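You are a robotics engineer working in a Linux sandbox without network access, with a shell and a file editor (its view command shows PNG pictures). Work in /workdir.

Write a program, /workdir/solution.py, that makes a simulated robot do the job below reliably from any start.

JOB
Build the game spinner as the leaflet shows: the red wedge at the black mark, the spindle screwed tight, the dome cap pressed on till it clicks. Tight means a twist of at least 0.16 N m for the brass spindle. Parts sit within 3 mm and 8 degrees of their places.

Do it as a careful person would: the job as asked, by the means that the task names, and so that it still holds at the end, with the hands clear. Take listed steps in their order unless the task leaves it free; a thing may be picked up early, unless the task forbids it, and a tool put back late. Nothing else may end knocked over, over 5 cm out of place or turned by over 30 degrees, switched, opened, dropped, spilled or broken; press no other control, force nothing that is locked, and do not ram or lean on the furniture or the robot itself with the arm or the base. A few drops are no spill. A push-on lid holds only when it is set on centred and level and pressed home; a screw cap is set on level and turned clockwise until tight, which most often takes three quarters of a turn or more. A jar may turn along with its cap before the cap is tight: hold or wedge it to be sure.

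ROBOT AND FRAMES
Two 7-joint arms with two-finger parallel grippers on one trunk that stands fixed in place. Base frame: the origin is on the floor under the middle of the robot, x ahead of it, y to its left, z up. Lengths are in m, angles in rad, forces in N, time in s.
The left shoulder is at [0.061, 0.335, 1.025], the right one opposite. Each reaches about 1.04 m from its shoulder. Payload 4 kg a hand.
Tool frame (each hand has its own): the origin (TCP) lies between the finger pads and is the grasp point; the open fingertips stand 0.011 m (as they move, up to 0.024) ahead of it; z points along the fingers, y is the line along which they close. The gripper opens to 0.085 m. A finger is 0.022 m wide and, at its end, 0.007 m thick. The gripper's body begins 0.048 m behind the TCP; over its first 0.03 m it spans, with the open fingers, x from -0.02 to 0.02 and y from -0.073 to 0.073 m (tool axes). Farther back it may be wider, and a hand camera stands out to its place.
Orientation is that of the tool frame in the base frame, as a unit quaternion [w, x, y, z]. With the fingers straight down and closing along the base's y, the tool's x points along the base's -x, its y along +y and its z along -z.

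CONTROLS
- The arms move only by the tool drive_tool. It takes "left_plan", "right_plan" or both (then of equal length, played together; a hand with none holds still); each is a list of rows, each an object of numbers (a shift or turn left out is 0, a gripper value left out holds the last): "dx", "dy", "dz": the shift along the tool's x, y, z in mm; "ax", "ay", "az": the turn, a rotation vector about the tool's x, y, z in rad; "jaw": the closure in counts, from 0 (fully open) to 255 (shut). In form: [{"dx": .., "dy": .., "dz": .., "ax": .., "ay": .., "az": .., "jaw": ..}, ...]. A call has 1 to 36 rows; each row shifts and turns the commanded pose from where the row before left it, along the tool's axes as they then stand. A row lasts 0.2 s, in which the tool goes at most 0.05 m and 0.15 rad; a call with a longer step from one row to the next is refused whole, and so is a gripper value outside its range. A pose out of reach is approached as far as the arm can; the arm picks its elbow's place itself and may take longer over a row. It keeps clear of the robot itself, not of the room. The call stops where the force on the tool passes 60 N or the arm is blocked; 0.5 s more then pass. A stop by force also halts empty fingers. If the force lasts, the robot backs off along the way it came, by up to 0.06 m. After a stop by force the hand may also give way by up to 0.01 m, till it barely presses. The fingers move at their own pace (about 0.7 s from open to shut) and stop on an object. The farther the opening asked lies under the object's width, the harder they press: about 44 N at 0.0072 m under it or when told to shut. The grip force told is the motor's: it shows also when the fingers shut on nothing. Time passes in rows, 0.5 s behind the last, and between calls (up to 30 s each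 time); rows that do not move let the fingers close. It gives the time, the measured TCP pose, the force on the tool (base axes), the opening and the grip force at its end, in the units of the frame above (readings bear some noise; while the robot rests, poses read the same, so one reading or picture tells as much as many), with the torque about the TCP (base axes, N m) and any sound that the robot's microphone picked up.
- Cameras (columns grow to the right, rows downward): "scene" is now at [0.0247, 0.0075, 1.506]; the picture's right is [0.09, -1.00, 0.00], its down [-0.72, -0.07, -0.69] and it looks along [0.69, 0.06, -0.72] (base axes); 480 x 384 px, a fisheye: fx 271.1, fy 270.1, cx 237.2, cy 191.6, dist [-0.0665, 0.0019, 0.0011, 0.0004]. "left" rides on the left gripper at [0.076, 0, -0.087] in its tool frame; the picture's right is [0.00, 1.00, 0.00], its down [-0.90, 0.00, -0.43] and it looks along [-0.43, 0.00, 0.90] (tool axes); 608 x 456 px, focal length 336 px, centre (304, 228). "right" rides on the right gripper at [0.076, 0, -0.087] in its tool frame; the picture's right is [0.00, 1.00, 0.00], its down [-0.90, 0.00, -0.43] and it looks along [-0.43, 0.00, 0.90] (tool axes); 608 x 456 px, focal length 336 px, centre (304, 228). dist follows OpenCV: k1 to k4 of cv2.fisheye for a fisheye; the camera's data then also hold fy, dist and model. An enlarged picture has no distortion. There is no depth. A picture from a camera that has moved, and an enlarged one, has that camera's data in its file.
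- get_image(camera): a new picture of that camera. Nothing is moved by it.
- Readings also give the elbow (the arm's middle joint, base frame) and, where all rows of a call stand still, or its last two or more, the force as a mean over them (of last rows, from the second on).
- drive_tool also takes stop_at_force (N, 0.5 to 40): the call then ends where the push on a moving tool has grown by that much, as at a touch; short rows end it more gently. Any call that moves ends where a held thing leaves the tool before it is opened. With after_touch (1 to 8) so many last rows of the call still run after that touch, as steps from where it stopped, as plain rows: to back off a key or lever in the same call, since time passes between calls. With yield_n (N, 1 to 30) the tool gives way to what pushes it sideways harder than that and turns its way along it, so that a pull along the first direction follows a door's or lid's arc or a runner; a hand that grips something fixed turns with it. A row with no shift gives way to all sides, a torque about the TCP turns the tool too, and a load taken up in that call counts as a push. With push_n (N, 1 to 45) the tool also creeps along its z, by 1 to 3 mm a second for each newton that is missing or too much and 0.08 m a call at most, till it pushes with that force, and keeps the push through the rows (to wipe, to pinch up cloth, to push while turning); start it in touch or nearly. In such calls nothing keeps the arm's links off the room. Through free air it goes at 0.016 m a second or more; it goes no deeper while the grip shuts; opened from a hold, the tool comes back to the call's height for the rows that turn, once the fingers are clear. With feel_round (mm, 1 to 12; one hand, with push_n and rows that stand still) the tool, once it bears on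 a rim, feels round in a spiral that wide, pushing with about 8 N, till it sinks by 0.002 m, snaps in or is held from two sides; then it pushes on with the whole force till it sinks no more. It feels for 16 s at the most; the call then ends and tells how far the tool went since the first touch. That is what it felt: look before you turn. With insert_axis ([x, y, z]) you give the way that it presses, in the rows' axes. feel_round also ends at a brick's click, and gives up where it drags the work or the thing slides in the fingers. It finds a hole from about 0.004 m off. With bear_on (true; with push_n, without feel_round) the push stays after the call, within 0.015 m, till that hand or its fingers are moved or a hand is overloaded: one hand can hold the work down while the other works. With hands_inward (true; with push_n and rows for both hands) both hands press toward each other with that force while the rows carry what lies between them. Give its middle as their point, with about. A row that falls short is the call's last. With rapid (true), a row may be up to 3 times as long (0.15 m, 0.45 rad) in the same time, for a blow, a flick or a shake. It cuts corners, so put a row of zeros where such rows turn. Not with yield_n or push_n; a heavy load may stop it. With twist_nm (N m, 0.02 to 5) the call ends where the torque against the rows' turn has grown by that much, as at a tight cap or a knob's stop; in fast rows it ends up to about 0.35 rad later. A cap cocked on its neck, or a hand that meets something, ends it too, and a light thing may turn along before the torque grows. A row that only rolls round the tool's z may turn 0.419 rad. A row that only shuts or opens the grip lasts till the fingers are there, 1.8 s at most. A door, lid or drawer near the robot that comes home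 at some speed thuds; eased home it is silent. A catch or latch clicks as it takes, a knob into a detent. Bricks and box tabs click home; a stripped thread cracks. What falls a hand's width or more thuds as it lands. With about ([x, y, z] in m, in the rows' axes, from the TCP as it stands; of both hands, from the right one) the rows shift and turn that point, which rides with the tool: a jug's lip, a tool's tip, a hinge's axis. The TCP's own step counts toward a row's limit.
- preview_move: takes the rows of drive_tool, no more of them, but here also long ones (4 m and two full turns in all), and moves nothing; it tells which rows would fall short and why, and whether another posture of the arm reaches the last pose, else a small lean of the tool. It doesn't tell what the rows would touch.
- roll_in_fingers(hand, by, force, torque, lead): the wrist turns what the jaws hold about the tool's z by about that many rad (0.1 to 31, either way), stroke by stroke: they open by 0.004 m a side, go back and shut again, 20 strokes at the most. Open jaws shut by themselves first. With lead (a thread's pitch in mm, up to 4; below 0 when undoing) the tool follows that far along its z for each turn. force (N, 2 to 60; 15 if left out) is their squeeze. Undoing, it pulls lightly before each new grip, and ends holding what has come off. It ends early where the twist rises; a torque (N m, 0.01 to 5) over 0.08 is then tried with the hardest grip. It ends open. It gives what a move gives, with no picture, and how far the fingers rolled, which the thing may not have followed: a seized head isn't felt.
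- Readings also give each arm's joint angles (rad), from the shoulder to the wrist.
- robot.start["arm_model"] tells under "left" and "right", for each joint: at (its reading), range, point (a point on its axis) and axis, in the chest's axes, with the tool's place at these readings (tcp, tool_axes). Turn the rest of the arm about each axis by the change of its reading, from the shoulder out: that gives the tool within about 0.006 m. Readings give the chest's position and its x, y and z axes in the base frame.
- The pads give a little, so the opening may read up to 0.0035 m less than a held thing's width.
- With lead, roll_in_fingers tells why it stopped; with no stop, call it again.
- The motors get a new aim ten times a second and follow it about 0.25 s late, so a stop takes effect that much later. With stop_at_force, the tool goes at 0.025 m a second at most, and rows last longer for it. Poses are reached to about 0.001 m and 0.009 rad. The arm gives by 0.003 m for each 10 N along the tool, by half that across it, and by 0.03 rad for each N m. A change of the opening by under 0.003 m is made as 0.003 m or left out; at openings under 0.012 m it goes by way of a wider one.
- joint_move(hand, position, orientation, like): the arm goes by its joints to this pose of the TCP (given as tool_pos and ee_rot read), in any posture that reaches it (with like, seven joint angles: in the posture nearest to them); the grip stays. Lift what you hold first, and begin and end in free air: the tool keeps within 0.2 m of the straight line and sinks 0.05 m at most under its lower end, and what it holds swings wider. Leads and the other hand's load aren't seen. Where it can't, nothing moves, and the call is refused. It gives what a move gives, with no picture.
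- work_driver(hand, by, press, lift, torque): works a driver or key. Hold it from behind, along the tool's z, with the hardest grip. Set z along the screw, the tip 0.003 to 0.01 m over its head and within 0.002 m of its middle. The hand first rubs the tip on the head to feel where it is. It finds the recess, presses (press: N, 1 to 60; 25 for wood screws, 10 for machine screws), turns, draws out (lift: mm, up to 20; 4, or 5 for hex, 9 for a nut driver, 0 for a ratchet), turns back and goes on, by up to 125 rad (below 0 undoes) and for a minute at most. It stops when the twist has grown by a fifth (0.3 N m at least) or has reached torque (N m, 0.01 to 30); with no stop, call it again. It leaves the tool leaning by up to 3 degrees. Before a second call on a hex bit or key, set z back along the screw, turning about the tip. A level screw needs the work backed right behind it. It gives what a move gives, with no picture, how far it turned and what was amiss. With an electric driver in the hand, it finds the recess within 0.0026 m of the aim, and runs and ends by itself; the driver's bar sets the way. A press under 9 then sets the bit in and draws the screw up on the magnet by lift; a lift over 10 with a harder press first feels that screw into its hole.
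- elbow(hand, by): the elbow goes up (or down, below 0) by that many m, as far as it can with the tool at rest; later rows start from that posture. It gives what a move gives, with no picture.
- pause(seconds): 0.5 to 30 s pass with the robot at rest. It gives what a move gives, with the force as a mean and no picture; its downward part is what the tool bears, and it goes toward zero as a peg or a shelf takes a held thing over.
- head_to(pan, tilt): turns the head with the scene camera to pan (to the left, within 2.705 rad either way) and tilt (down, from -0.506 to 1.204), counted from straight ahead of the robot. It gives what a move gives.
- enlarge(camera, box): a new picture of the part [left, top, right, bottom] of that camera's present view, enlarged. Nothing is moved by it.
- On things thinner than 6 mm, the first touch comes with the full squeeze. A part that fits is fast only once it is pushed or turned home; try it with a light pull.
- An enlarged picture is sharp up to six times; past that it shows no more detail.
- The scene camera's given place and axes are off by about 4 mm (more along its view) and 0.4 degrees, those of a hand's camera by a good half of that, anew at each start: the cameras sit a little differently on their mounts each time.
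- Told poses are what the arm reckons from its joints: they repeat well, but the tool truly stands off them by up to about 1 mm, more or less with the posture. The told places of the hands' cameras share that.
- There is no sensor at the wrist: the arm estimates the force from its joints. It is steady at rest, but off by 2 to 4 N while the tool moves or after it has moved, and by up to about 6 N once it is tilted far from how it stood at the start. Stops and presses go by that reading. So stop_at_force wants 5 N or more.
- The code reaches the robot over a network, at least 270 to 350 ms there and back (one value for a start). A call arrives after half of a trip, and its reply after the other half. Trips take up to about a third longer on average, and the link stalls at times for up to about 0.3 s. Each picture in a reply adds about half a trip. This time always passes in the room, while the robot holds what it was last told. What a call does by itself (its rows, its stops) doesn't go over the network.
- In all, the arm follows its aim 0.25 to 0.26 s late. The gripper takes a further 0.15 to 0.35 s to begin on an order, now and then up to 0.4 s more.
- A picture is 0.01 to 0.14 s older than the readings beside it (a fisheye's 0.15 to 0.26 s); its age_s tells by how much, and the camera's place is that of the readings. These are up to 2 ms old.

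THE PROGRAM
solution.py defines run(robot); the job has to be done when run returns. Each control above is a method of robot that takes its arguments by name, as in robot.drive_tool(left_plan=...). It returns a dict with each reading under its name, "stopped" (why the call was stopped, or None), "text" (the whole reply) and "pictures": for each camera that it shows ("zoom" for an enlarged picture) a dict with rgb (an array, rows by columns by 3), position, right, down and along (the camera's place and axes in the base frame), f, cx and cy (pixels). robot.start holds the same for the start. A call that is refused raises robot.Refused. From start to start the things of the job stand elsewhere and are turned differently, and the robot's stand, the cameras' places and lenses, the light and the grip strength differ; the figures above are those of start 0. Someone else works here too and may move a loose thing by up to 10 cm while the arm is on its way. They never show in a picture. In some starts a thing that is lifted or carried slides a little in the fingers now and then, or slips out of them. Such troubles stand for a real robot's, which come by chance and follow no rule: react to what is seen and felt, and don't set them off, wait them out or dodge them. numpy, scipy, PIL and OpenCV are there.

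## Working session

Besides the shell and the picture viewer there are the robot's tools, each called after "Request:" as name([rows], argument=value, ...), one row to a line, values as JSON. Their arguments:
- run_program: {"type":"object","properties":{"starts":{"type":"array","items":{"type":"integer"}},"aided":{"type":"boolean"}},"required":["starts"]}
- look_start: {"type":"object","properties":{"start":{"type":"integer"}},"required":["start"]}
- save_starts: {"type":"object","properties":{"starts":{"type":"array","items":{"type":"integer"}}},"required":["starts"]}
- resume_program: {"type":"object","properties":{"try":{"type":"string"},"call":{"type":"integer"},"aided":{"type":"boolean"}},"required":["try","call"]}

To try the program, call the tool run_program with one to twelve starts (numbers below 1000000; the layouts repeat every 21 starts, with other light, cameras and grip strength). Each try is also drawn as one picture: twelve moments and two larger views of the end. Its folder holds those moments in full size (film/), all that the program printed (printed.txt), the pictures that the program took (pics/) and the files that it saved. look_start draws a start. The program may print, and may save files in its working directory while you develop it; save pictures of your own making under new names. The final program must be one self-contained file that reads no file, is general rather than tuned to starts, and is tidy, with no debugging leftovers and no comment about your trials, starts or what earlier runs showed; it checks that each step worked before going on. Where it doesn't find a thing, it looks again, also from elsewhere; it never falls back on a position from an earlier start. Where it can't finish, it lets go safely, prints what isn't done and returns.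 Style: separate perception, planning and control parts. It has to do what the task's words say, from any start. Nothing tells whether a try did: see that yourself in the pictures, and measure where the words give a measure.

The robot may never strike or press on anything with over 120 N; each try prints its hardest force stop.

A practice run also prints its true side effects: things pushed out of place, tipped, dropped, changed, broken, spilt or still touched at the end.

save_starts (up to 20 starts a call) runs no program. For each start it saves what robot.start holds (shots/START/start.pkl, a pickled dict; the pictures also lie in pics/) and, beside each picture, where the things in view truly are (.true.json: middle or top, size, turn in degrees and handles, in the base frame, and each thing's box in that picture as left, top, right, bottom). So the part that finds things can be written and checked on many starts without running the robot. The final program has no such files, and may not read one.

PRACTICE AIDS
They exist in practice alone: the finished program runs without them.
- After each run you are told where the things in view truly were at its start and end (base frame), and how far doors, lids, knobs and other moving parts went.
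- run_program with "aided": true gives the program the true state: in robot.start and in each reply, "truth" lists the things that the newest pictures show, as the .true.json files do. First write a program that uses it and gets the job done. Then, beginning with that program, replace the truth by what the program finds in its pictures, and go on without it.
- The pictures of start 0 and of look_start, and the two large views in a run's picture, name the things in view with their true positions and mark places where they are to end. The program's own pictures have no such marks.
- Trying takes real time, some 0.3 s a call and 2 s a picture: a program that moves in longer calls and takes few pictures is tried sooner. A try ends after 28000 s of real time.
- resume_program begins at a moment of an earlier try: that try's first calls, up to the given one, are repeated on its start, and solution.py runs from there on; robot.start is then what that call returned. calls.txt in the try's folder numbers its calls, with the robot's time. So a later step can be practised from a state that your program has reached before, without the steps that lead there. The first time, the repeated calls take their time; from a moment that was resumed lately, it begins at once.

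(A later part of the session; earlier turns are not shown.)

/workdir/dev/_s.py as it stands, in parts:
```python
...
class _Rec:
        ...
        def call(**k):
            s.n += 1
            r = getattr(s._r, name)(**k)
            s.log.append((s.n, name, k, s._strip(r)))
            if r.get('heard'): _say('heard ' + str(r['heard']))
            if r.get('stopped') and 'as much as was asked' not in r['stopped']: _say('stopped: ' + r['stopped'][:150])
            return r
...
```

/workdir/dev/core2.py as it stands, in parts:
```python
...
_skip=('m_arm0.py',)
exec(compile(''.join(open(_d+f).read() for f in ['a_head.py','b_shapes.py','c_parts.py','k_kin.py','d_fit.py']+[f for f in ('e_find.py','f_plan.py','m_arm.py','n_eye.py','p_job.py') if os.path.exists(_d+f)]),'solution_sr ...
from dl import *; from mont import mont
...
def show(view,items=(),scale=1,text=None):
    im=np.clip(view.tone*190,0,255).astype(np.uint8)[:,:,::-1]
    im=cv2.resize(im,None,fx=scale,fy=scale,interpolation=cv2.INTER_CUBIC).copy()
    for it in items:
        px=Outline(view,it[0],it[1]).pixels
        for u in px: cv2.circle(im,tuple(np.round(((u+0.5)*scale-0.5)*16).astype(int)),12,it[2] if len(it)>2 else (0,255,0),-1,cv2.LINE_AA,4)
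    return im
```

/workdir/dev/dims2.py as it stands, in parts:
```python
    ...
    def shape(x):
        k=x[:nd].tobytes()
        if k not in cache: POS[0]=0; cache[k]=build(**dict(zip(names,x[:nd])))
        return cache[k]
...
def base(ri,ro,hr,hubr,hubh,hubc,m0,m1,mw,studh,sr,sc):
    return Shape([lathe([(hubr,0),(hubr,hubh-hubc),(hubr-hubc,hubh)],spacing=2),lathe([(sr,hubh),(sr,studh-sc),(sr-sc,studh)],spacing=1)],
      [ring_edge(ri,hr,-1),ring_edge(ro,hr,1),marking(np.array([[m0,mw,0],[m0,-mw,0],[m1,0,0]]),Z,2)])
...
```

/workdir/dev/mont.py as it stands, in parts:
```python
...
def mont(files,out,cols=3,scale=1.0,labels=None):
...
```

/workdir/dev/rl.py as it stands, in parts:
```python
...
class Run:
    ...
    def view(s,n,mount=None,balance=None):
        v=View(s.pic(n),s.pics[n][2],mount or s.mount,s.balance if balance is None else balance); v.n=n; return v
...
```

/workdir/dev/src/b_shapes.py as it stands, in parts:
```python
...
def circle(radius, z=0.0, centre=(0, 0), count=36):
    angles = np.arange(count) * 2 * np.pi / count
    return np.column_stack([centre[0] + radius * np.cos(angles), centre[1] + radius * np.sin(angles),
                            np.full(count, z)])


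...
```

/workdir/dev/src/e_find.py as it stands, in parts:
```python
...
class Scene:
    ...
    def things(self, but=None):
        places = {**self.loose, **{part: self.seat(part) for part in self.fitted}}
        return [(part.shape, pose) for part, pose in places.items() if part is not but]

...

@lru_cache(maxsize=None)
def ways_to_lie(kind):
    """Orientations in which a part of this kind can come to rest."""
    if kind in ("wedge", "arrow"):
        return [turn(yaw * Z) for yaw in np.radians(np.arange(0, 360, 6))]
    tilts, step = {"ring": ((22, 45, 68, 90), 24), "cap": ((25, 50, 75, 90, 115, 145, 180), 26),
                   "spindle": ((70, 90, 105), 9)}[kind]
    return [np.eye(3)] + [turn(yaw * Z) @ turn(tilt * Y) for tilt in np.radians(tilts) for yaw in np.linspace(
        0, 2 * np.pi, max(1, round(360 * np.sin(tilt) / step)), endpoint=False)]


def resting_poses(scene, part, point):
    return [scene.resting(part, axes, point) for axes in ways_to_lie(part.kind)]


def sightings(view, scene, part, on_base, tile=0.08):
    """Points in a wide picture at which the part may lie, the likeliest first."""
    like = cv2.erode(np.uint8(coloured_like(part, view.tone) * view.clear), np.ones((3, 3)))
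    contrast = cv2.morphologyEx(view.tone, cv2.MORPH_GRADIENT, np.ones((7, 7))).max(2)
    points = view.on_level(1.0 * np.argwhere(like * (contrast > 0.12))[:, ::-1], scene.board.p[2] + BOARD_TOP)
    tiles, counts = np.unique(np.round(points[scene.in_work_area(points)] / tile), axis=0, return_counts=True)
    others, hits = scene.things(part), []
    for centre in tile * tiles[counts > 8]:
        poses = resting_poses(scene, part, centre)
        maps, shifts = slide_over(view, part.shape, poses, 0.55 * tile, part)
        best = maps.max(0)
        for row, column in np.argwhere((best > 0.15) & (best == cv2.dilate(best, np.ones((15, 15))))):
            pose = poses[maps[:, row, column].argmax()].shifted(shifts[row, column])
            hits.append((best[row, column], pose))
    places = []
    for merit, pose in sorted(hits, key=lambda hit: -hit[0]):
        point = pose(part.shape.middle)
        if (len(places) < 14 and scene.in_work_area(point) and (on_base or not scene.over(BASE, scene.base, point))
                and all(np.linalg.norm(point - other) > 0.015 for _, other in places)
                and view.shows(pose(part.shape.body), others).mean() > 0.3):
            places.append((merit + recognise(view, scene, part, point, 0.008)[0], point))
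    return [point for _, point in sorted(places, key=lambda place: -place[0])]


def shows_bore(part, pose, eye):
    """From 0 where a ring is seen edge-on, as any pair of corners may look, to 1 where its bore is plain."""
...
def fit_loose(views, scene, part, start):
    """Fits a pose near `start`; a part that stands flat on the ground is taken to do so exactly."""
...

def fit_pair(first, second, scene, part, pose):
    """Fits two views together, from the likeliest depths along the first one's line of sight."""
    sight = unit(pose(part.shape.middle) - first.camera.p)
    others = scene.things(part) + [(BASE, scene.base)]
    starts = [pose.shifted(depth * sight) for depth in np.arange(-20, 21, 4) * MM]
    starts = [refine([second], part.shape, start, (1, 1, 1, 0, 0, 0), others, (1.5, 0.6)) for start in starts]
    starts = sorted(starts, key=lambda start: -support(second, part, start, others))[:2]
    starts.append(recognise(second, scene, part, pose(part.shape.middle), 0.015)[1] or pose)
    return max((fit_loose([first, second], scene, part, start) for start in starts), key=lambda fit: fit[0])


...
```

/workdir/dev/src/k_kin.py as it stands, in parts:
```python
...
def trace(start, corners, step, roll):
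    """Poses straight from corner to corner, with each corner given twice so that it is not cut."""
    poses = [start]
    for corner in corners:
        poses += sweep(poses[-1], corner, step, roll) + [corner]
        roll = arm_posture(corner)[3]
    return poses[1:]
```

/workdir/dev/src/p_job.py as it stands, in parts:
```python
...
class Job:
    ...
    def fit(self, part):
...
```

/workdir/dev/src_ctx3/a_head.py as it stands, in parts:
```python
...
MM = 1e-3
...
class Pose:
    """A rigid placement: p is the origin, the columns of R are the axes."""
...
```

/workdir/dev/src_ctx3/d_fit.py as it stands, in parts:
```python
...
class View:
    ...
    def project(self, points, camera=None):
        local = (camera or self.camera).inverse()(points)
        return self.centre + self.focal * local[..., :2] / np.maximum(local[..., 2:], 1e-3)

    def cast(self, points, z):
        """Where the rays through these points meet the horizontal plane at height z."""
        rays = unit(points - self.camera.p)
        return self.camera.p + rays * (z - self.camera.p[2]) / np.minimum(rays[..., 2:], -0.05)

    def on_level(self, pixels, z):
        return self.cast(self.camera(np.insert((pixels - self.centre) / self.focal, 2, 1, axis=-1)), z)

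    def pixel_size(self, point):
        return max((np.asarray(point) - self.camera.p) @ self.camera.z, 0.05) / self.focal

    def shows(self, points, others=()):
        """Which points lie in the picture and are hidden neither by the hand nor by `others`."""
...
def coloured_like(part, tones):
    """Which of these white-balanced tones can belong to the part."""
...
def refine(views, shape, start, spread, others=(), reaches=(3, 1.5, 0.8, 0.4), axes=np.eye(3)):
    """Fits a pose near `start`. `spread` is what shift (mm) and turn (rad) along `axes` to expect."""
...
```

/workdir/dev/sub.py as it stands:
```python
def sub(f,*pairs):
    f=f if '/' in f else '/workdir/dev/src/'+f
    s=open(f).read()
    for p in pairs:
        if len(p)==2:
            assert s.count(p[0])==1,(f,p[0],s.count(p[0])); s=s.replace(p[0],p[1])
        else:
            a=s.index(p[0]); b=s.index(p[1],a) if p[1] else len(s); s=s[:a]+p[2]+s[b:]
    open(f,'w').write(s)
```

Request:
run_program(starts=[48,51,52])

```text
start 48: the program ran to its end; ended at 4999 s after 2202 calls; force stops 0; side effects: none; picture: runs/020_start48/film.png
truly, at the start (base frame, m): spinner base middle [0.661, 0.359, 0.783], turned -91.0 degrees; red game wedge middle [0.655, 0.531, 0.774], turned -91.0 degrees; teal game wedge middle [0.756, 0.186, 0.774], turned -91.0 degrees; yellow game wedge middle [0.65, 0.091, 0.774], turned -91.0 degrees; purple game wedge middle [0.761, 0.626, 0.774], turned -91.0 degrees; green game wedge middle [0.755, 0.09, 0.774], turned -91.0 degrees; pink game wedge middle [0.651, 0.187, 0.774], turned -91.0 degrees; blue game wedge middle [0.76, 0.53, 0.774], turned -91.0 degrees; orange game wedge middle [0.656, 0.627, 0.774], turned -91.0 degrees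; nylon bush middle [0.421, 0.084, 0.755], turned 14.0 degrees; spinner arrow middle [0.548, 0.582, 0.767], turned -91.0 degrees; top collar middle [0.543, 0.115, 0.765], turned -91.0 degrees; brass spindle middle [0.471, 0.275, 0.763], turned 133.0 degrees; dome cap middle [0.543, 0.069, 0.771], turned -91.0 degrees; spinner board middle [0.656, 0.359, 0.755], turned -91.0 degrees
truly, at the end (base frame, m): spinner base middle [0.665, 0.358, 0.783], turned -90.0 degrees; red game wedge middle [0.616, 0.358, 0.796], turned 89.0 degrees; teal game wedge middle [0.634, 0.399, 0.796], turned 45.0 degrees; yellow game wedge middle [0.675, 0.416, 0.796], turned 0.0 degrees; purple game wedge middle [0.715, 0.398, 0.796], turned -45.0 degrees; green game wedge middle [0.75, 0.229, 0.79], turned -110.0 degrees; pink game wedge middle [0.404, 0.188, 0.763], turned -109.0 degrees; blue game wedge middle [0.754, 0.306, 0.794], turned -178.0 degrees; orange game wedge middle [0.646, 0.484, 0.792], turned 51.0 degrees; nylon bush middle [0.674, 0.358, 0.82], turned 67.0 degrees; spinner arrow middle [0.619, 0.375, 0.804], turned -31.0 degrees; top collar middle [0.544, 0.115, 0.765], turned -91.0 degrees; brass spindle middle [0.675, 0.358, 0.825], turned 55.0 degrees; dome cap middle [0.543, 0.069, 0.771], turned -91.0 degrees; spinner leaflet middle [0.934, 0.37, 0.883], turned -90.0 degrees; spinner board middle [0.656, 0.359, 0.755], turned -91.0 degrees
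   ok park the right arm 1
   ok find the base 13
   ok look over the parts 46
   ok screw in the spindle 50
127 purple wedge insert: the part is not in the fingers
   ok fit the purple wedge 49
175 yellow wedge insert: the part is not in the fingers
   ok fit the yellow wedge 42
216 teal wedge insert: the part is not in the fingers
   ok fit the teal wedge 42
257 red wedge insert: the part is not in the fingers
   ok fit the red wedge 40
300 orange wedge insert: the part is not in the fingers
372 orange wedge locate: the orange wedge was not found
438 orange wedge locate: the orange wedge was not found
504 orange wedge locate: the orange wedge was not found
569 orange wedge locate: the orange wedge was not found
635 orange wedge locate: the orange wedge was not found
FAILED fit the orange wedge the orange wedge was not found
652 blue wedge insert: the part is not in the fingers
726 blue wedge locate: the blue wedge was not found
790 blue wedge locate: the blue wedge was not found
855 blue wedge locate: the blue wedge was not found
920 blue wedge locate: the blue wedge was not found
985 blue wedge locate: the blue wedge was not found
FAILED fit the blue wedge the blue wedge was not found
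1002 pink wedge insert: the part is not in the fingers
1053 pink wedge insert: the part does not go into its place
1102 pink wedge insert: the part does not go into its place
1133 pink wedge insert: the part has shifted too far in the fingers
1172 pink wedge insert: the part has shifted too far in the fingers
1207 pink wedge insert: the part has shifted too far in the fingers
FAILED fit the pink wedge the part has shifted too far in the fingers
1229 green wedge insert: the part is not in the fingers
1307 green wedge locate: the green wedge was not found
1374 green wedge locate: the green wedge was not found
1440 green wedge locate: the green wedge was not found
1507 green wedge locate: the green wedge was not found
1573 green wedge locate: the green wedge was not found
FAILED fit the green wedge the green wedge was not found
1589 bush insert: the part is not in the fingers
   ok fit the bush 39
1629 arrow insert: the part is not in the fingers
1752 arrow locate: the arrow was not found
1865 arrow locate: the arrow was not found
1977 arrow locate: the arrow was not found
2088 arrow locate: the arrow was not found
2200 arrow locate: the arrow was not found
FAILED fit the arrow the arrow was not found
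cpu 1409 s

start 51: the program ran to its end; ended at 3308 s after 1368 calls; force stops 0; side effects: none; picture: runs/020_start51/film.png
truly, at the start (base frame, m): spinner base middle [0.595, 0.37, 0.783], turned -90.0 degrees; red game wedge middle [0.587, 0.542, 0.774], turned -90.0 degrees; teal game wedge middle [0.692, 0.198, 0.774], turned -90.0 degrees; yellow game wedge middle [0.587, 0.102, 0.774], turned -90.0 degrees; purple game wedge middle [0.692, 0.638, 0.774], turned -90.0 degrees; green game wedge middle [0.692, 0.102, 0.774], turned -90.0 degrees; pink game wedge middle [0.587, 0.198, 0.774], turned -90.0 degrees; blue game wedge middle [0.706, 0.545, 0.774], turned -70.0 degrees; orange game wedge middle [0.587, 0.638, 0.774], turned -90.0 degrees; nylon bush middle [0.391, 0.194, 0.755], turned -102.0 degrees; spinner arrow middle [0.48, 0.592, 0.767], turned -90.0 degrees; top collar middle [0.384, 0.093, 0.754], turned -13.0 degrees; brass spindle middle [0.419, 0.316, 0.763], turned 60.0 degrees; dome cap middle [0.358, 0.244, 0.76], turned 36.0 degrees; spinner board middle [0.59, 0.37, 0.755], turned -90.0 degrees
truly, at the end (base frame, m): spinner base middle [0.594, 0.369, 0.783], turned -90.0 degrees; red game wedge middle [0.58, 0.575, 0.772], turned -13.0 degrees; teal game wedge middle [0.563, 0.41, 0.796], turned 45.0 degrees; yellow game wedge middle [0.604, 0.427, 0.796], turned 0.0 degrees; purple game wedge middle [0.645, 0.409, 0.796], turned -45.0 degrees; green game wedge middle [0.666, 0.233, 0.783], turned -66.0 degrees; pink game wedge middle [0.645, 0.327, 0.796], turned -135.0 degrees; blue game wedge middle [0.604, 0.311, 0.796], turned 180.0 degrees; orange game wedge middle [0.583, 0.489, 0.793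], turned 3.0 degrees; nylon bush middle [0.551, 0.326, 0.788], turned -87.0 degrees; spinner arrow middle [0.48, 0.592, 0.767], turned -90.0 degrees; top collar middle [0.384, 0.093, 0.754], turned -13.0 degrees; brass spindle middle [0.604, 0.369, 0.825], turned -68.0 degrees; dome cap middle [0.358, 0.244, 0.76], turned 36.0 degrees; spinner board middle [0.59, 0.37, 0.755], turned -90.0 degrees; spinner leaflet middle [0.87, 0.387, 0.883], turned -90.0 degrees
   ok park the right arm 1
   ok find the base 13
   ok look over the parts 50
   ok screw in the spindle 33
114 purple wedge insert: the part is not in the fingers
   ok fit the purple wedge 75
187 yellow wedge insert: the part is not in the fingers
   ok fit the yellow wedge 41
228 teal wedge insert: the part is not in the fingers
   ok fit the teal wedge 41
269 red wedge insert: the part is not in the fingers
321 red wedge locate: the red wedge was not found
370 red wedge locate: the red wedge was not found
420 red wedge locate: the red wedge was not found
470 red wedge locate: the red wedge was not found
519 red wedge locate: the red wedge was not found
FAILED fit the red wedge the red wedge was not found
537 orange wedge insert: the part is not in the fingers
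621 orange wedge locate: the orange wedge was not found
698 orange wedge locate: the orange wedge was not found
774 orange wedge locate: the orange wedge was not found
853 orange wedge locate: the orange wedge was not found
926 orange wedge locate: the orange wedge was not found
FAILED fit the orange wedge the orange wedge was not found
942 blue wedge insert: the part is not in the fingers
959 blue wedge pick: the part is no longer where it was
   ok fit the blue wedge 52
994 pink wedge insert: the part is not in the fingers
   ok fit the pink wedge 42
1037 green wedge insert: the part is not in the fingers
1104 green wedge locate: the green wedge was not found
1162 green wedge locate: the green wedge was not found
1220 green wedge locate: the green wedge was not found
1276 green wedge locate: the green wedge was not found
1334 green wedge locate: the green wedge was not found
FAILED fit the green wedge the green wedge was not found
1350 bush insert: the part is not in the fingers
1358 bush bring_to_seat: the fingers cannot get at the part
1360 bush bring_to_seat: the fingers cannot get at the part
1362 bush bring_to_seat: the fingers cannot get at the part
1364 bush bring_to_seat: the fingers cannot get at the part
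1366 bush bring_to_seat: the fingers cannot get at the part
FAILED fit the bush the fingers cannot get at the part
cpu 878 s

start 52: the program ran to its end; ended at 6606 s after 2824 calls; force stops 0; side effects: none; picture: runs/020_start52/film.png
truly, at the start (base frame, m): spinner base middle [0.645, 0.37, 0.783], turned -90.0 degrees; red game wedge middle [0.637, 0.542, 0.774], turned -90.0 degrees; teal game wedge middle [0.742, 0.198, 0.774], turned -90.0 degrees; yellow game wedge middle [0.637, 0.102, 0.774], turned -90.0 degrees; purple game wedge middle [0.742, 0.638, 0.774], turned -90.0 degrees; green game wedge middle [0.742, 0.102, 0.774], turned -90.0 degrees; pink game wedge middle [0.637, 0.198, 0.774], turned -90.0 degrees; blue game wedge middle [0.742, 0.542, 0.774], turned -90.0 degrees; orange game wedge middle [0.637, 0.638, 0.774], turned -90.0 degrees; nylon bush middle [0.45, 0.394, 0.755], turned -144.0 degrees; spinner arrow middle [0.53, 0.592, 0.767], turned -90.0 degrees; top collar middle [0.452, 0.126, 0.754], turned -92.0 degrees; brass spindle middle [0.42, 0.329, 0.763], turned -52.0 degrees; dome cap middle [0.448, 0.216, 0.76], turned -132.0 degrees; spinner board middle [0.64, 0.37, 0.755], turned -90.0 degrees
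truly, at the end (base frame, m): spinner base middle [0.645, 0.37, 0.783], turned -90.0 degrees; red game wedge middle [0.589, 0.369, 0.819], turned 69.0 degrees; teal game wedge middle [0.621, 0.355, 0.812], turned 2.0 degrees; yellow game wedge middle [0.654, 0.427, 0.796], turned 0.0 degrees; purple game wedge middle [0.696, 0.411, 0.796], turned -45.0 degrees; green game wedge middle [0.713, 0.37, 0.796], turned -90.0 degrees; pink game wedge middle [0.667, 0.243, 0.792], turned -116.0 degrees; blue game wedge middle [0.716, 0.529, 0.772], turned 23.0 degrees; orange game wedge middle [0.554, 0.414, 0.802], turned 131.0 degrees; nylon bush middle [0.584, 0.404, 0.805], turned -86.0 degrees; brass spindle middle [0.655, 0.37, 0.825], turned 4.0 degrees; spinner leaflet middle [0.918, 0.392, 0.883], turned -90.0 degrees; spinner board middle [0.64, 0.37, 0.755], turned -90.0 degrees
3
   ok look over the parts 60
   ok screw in the spindle 34
125 purple wedge insert: the part is not in the fingers
   ok fit the purple wedge 43
166 yellow wedge insert: the part is not in the fingers
   ok fit the yellow wedge 49
218 teal wedge insert: the part is not in the fingers
288 teal wedge locate: the teal wedge was not found
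347 teal wedge locate: the teal wedge was not found
406 teal wedge locate: the teal wedge was not found
464 teal wedge locate: the teal wedge was not found
522 teal wedge locate: the teal wedge was not found
FAILED fit the teal wedge the teal wedge was not found
537 red wedge insert: the part is not in the fingers
614 red wedge locate: the red wedge was not found
683 red wedge locate: the red wedge was not found
750 red wedge locate: the red wedge was not found
817 red wedge locate: the red wedge was not found
885 red wedge locate: the red wedge was not found
FAILED fit the red wedge the red wedge was not found
902 orange wedge insert: the part is not in the fingers
991 orange wedge locate: the orange wedge was not found
1072 orange wedge locate: the orange wedge was not found
1152 orange wedge locate: the orange wedge was not found
1234 orange wedge locate: the orange wedge was not found
1314 orange wedge locate: the orange wedge was not found
FAILED fit the orange wedge the orange wedge was not found
1329 blue wedge insert: the part is not in the fingers
1404 blue wedge locate: the blue wedge was not found
1477 blue wedge locate: the blue wedge was not found
1547 blue wedge locate: the blue wedge was not found
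1618 blue wedge locate: the blue wedge was not found
1689 blue wedge locate: the blue wedge was not found
FAILED fit the blue wedge the blue wedge was not found
1706 pink wedge insert: the part is not in the fingers
1775 pink wedge locate: the pink wedge was not found
1837 pink wedge locate: the pink wedge was not found
1894 pink wedge locate: the pink wedge was not found
1956 pink wedge locate: the pink wedge was not found
2019 pink wedge locate: the pink wedge was not found
FAILED fit the pink wedge the pink wedge was not found
2037 green wedge insert: the part is not in the fingers
   ok fit the green wedge 45
2081 bush insert: the part is not in the fingers
2242 bush locate: the bush was not found
2387 bush locate: the bush was not found
2532 bush locate: the bush was not found
2677 bush locate: the bush was not found
2822 bush locate: the bush was not found
FAILED fit the bush the bush was not found
cpu 1922 s
```

```bash
cd /workdir/dev; grep -h DROPPED ../runs/020_*/events.txt | sed 's/  */ /g' | cut -c1-50 | paste - - - ; cat > t14.py <<'E'
from rl import *
L={'020_start48':[('orange',300,(0.646,0.484,0.792)),('blue',652,(0.754,0.306,0.794)),('green',1229,(0.75,0.229,0.79)),('arrow',1629,(0.619,0.375,0.804))],
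'020_start51':[('red',269,(0.58,0.575,0.772)),('orange',537,(0.583,0.489,0.793)),('green',1037,(0.666,0.233,0.783)),('bush',1350,(0.551,0.326,0.788))],
'020_start52':[('teal',218,(0.621,0.355,0.812)),('red',537,(0.589,0.369,0.819)),('orange',902,(0.554,0.414,0.802)),('blue',1329,(0.716,0.529,0.772)),('pink',1706,(0.667,0.243,0.792)),('bush',2081,(0.584,0.404,0.805))]}
if __name__=='__main__':
  ims=[];lab=[]
  for name,items in L.items():
    r=Run(name)
    for nm,n0,c in items:
        best=None
        for n in range(n0,n0+70):
            if n in r.pics:
                v=r.view(n); c=np.array(c); rad=0.075/v.pixel_size(c); px=v.project(c)
                if v.shows(c+circle(0.045,count=8)).all() and (best is None or rad>best[0]): best=(rad,n,px,v)
        rad,n,px,v=best; im=show(v); M=np.float32([[150/rad,0,150-px[0]*150/rad],[0,150/rad,150-px[1]*150/rad]])
        ims.append(cv2.warpAffine(im,M,(300,300))); lab.append('%s %s %d'%(name[-2:],nm,n))
  mont(ims,'m.png',5,1,lab)
E
python3 t14.py
```

```text
 126 DROPPED at P([674. 416.1 837.5] z[0.02 0.01 1	 173 DROPPED at P([653.3 311.4 871.6] z[-0. 0. 1.]	 215 DROPPED at P([669.4 224.4 887.2] z[-0.01 0.07
 256 DROPPED at P([654. 362.4 836.2] z[ 0. -0. 1.]	 299 DROPPED at P([683.8 393.9 872.2] z[-0. 0. 1.]	 651 DROPPED at P([669. 393.5 873.2] z[ 0. -0.02 1
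1001 DROPPED at P([616.6 251.2 835.2] z[0. 0. 1.] 	1228 DROPPED at P([681.9 269.1 836. ] z[ 0. -0. 1.	1587 DROPPED at P([580.6 256.8 872.8] z[0. 0. 1.] 
1627 DROPPED at P([665.6 375.1 871.6] z[0.01 0. 1.	 113 DROPPED at P([613.7 496.6 835.7] z[-0.01 0.01	 186 DROPPED at P([563.4 254.1 872.1] z[-0. -0. 1.
 227 DROPPED at P([605.5 333.5 871.8] z[ 0. -0. 1.	 267 DROPPED at P([550.7 414.2 835.1] z[-0. 0. 1.]	 535 DROPPED at P([586.3 436.6 870.8] z[-0.01 -0. 
 940 DROPPED at P([709.2 388.1 871.7] z[-0.01 0. 1	 992 DROPPED at P([551.3 260.5 834.9] z[ 0. -0. 1.	1036 DROPPED at P([617.3 250.7 835.2] z[-0. 0.01 1
1348 DROPPED at P([551.1 325.8 872.8] z[ 0. -0.01 	 124 DROPPED at P([664.4 483.7 837.2] z[0. 0.02 1.	 165 DROPPED at P([626.7 287. 872.1] z[-0. 0. 1.] 
 216 DROPPED at P([657.1 291.7 871.3] z[-0.01 0. 1	 536 DROPPED at P([657.8 367.9 835.7] z[-0. 0. 1.]	 901 DROPPED at P([637.8 442.6 872.8] z[0. 0. 1.] 
1328 DROPPED at P([663. 491. 873.3] z[ 0.01 -0.03 	1705 DROPPED at P([618.2 297.2 835.7] z[-0. 0. 1.]	2035 DROPPED at P([660.1 330.3 833.2] z[-0.01 0. 1
2079 DROPPED at P([606.7 375.2 872.8] z[ 0. -0. 1.		
```

View /workdir/dev/m.png

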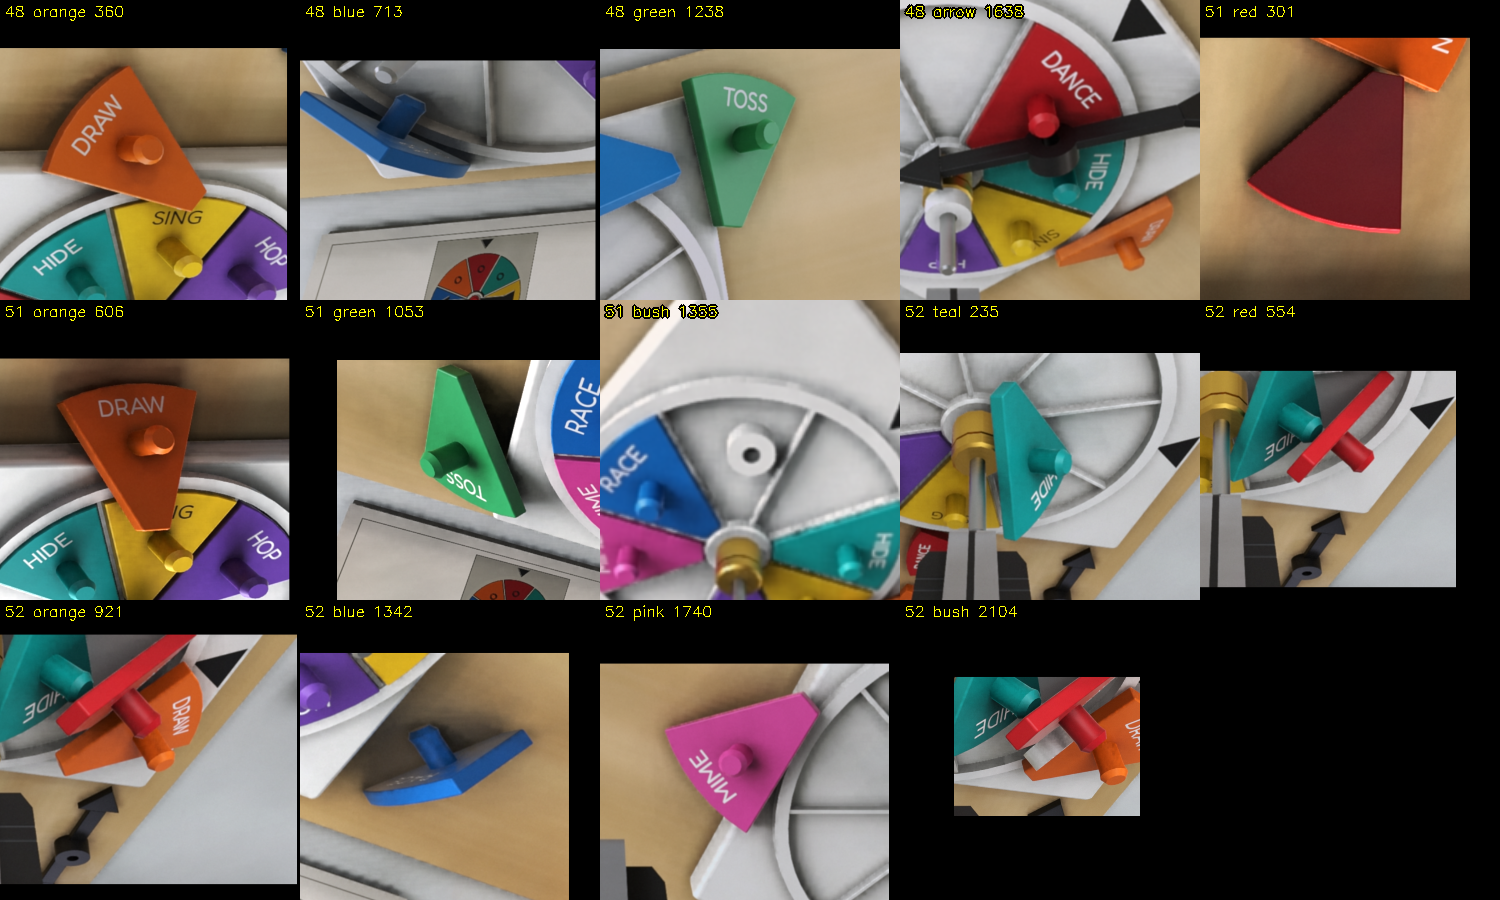

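```bash
cd /workdir/dev; python3 - <<'E'
from sub import sub
sub('e_find.py',("def fit_pair(",'''@lru_cache(maxsize=None)
def all_turns():
    return np.float32(Rotation.random(16000, np.random.default_rng(0)).as_matrix())


def colour_patch(view, part, point):
    """The convex outline, in pixels, of the part's colour around the point; None where there is none."""
    like = cv2.morphologyEx(np.uint8(coloured_like(part, view.tone) * view.clear), cv2.MORPH_OPEN, np.ones((5, 5)))
    _, labels, stats, middles = cv2.connectedComponentsWithStats(like)
    near = np.linalg.norm(middles[1:] - view.project(point), axis=1) < part.shape.radius / view.pixel_size(point)
    areas = near * stats[1:, cv2.CC_STAT_AREA]
    if not areas.any():
        return None
    pixels = np.argwhere(np.isin(labels, 1 + np.flatnonzero(areas > 0.2 * areas.max())))[:, ::-1]
    return np.float32(cv2.convexHull(np.int32(pixels))[:, 0])


def calipers(pixels):
    """The middle of a convex outline, and how far it reaches from there in 24 directions."""
    directions = np.float32(circle(1, count=24)[:, :2])
    reaches = np.stack([(pixels @ direction).max(-1) for direction in directions], axis=-1)
    middle = reaches @ directions / 12
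    return middle, reaches - middle @ directions.T


def recognise_tumbled(view, scene, part, point):
    """Like `recognise`, for a part that has fallen and may lie any way up, on top of other things."""
    patch = colour_patch(view, part, point)
    if patch is None:
        return 0.0, None
    middle, reaches = calipers(patch)
    point, eye = view.on_level(middle, scene.base.p[2] + 5 * MM), view.camera.p
    middles, models = calipers(np.float32(view.project(point + (part.shape.corners - part.shape.middle) @ all_turns().mT)))
    scales = reaches.mean() / models.mean(1)
    misfits = np.abs(scales[:, None] * models / reaches.mean() - reaches / reaches.mean()).mean(1) + 0.5 * (scales - 1) ** 2
    starts = []
    for index in np.argsort(misfits)[:150]:
        axes = np.float64(all_turns()[index])
        if len(starts) < 16 and all(np.trace(axes.T @ start.R) < 2.92 for start in starts):
            centre = view.on_level(middle - scales[index] * (middles[index] - middle), point[2])
            starts.append(Pose(eye + (centre - eye) / scales[index] - axes @ part.shape.middle, axes))
    starts = [refine([view], part.shape, start, (3, 3, 6, 0.15, 0.15, 0.15), reaches=(6, 4)) for start in starts]
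    return max((fit_loose([view], scene, part, start) for start in starts), key=lambda fit: fit[0])


def fit_pair('''))
E
python3 -c "import numpy,scipy;print(numpy.__version__,scipy.__version__)"; cat > t15.py <<'E'
from t14 import *
import time
ims=[];lab=[]
for name,items in L.items():
    r=Run(name)
    for nm,n0,c in items:
        if nm=='bush': continue
        part=PARTS[nm if nm=='arrow' else nm+' wedge']; c=np.array(c); o=[]; seen=set(); k=0; shown=0
        for cl in r.calls:
            if cl[1]=='recognise' and n0<cl[0]<n0+70 and cl[0] not in seen:
                a,res=r.call(cl[0],'recognise'); v,sc,_,pt,_=a
                if np.linalg.norm(v.cast(c,pt[2])-pt)>0.03: continue
                key=tuple(v.camera.p.round(2))
                if key in seen: continue
                seen.add(key); t=time.time(); m,p=recognise_tumbled(v,sc,part,pt); t=time.time()-t
                o.append('%.2f/%d/%d'%(m,np.linalg.norm(p(part.shape.middle)-c)*1e3,np.degrees(p.tilt)) if p else 'None'); k+=1
                if shown<2 and p and m<0.5 and len(ims)<20:
                    im=show(v,[(part.shape,p)]); cv2.polylines(im,[np.int32(colour_patch(v,part,pt))],True,(255,0,255)); ims.append(im); lab.append('%s %d %.2f'%(nm,cl[0],m)); shown+=1
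                if k>=8: break
        print(name[-2:],nm,*o,'%.1fs'%t,flush=True)
mont(ims,'m.png',5,0.5,lab)
E
timeout 560 python3 t15.py
```

```text
2.3.5 1.16.1
48 orange 0.09/16/70 0.85/18/153 0.27/21/40 0.04/83/139 0.87/15/144 0.86/18/152 1.0s
48 blue 0.88/31/133 0.93/31/133 0.89/31/132 0.43/32/67 0.32/36/144 0.78/31/132 1.0s
48 green 0.81/18/154 0.22/31/84 0.25/32/161 0.78/1/23 0.44/13/24 0.69/15/23 0.34/120/21 0.9s
48 arrow 0.66/1/89 0.60/1/89 0.23/27/29 0.18/27/56 0.8s
51 red 0.93/1/133 0.98/2/131 0.74/0/133 1.1s
51 orange 0.19/96/26 0.52/21/39 0.45/74/33 0.32/37/32 0.18/29/137 0.86/2/36 0.56/7/116 0.9s
51 green 0.76/20/147 0.80/3/32 0.06/255/97 0.68/18/145 0.77/20/147 0.61/11/31 0.32/6/38 0.8s
52 teal 0.83/4/61 0.82/24/117 0.77/6/62 0.31/7/79 0.94/23/117 0.9s
52 red 0.68/3/52 0.66/3/52 0.53/13/52 0.62/5/51 0.50/21/127 0.62/7/51 0.7s
52 orange 0.94/23/159 0.77/15/19 0.85/17/19 0.80/17/19 0.00/118/35 0.62/28/163 0.7s
52 blue 0.42/18/131 0.54/27/151 0.59/14/132 0.25/30/136 0.58/11/132 0.86/2/133 0.45/3/124 0.8s
52 pink 0.68/19/154 0.22/4/71 0.57/0/26 0.86/2/24 0.32/99/115 0.00/151/106 0.10/114/133 0.50/57/23 0.8s
```

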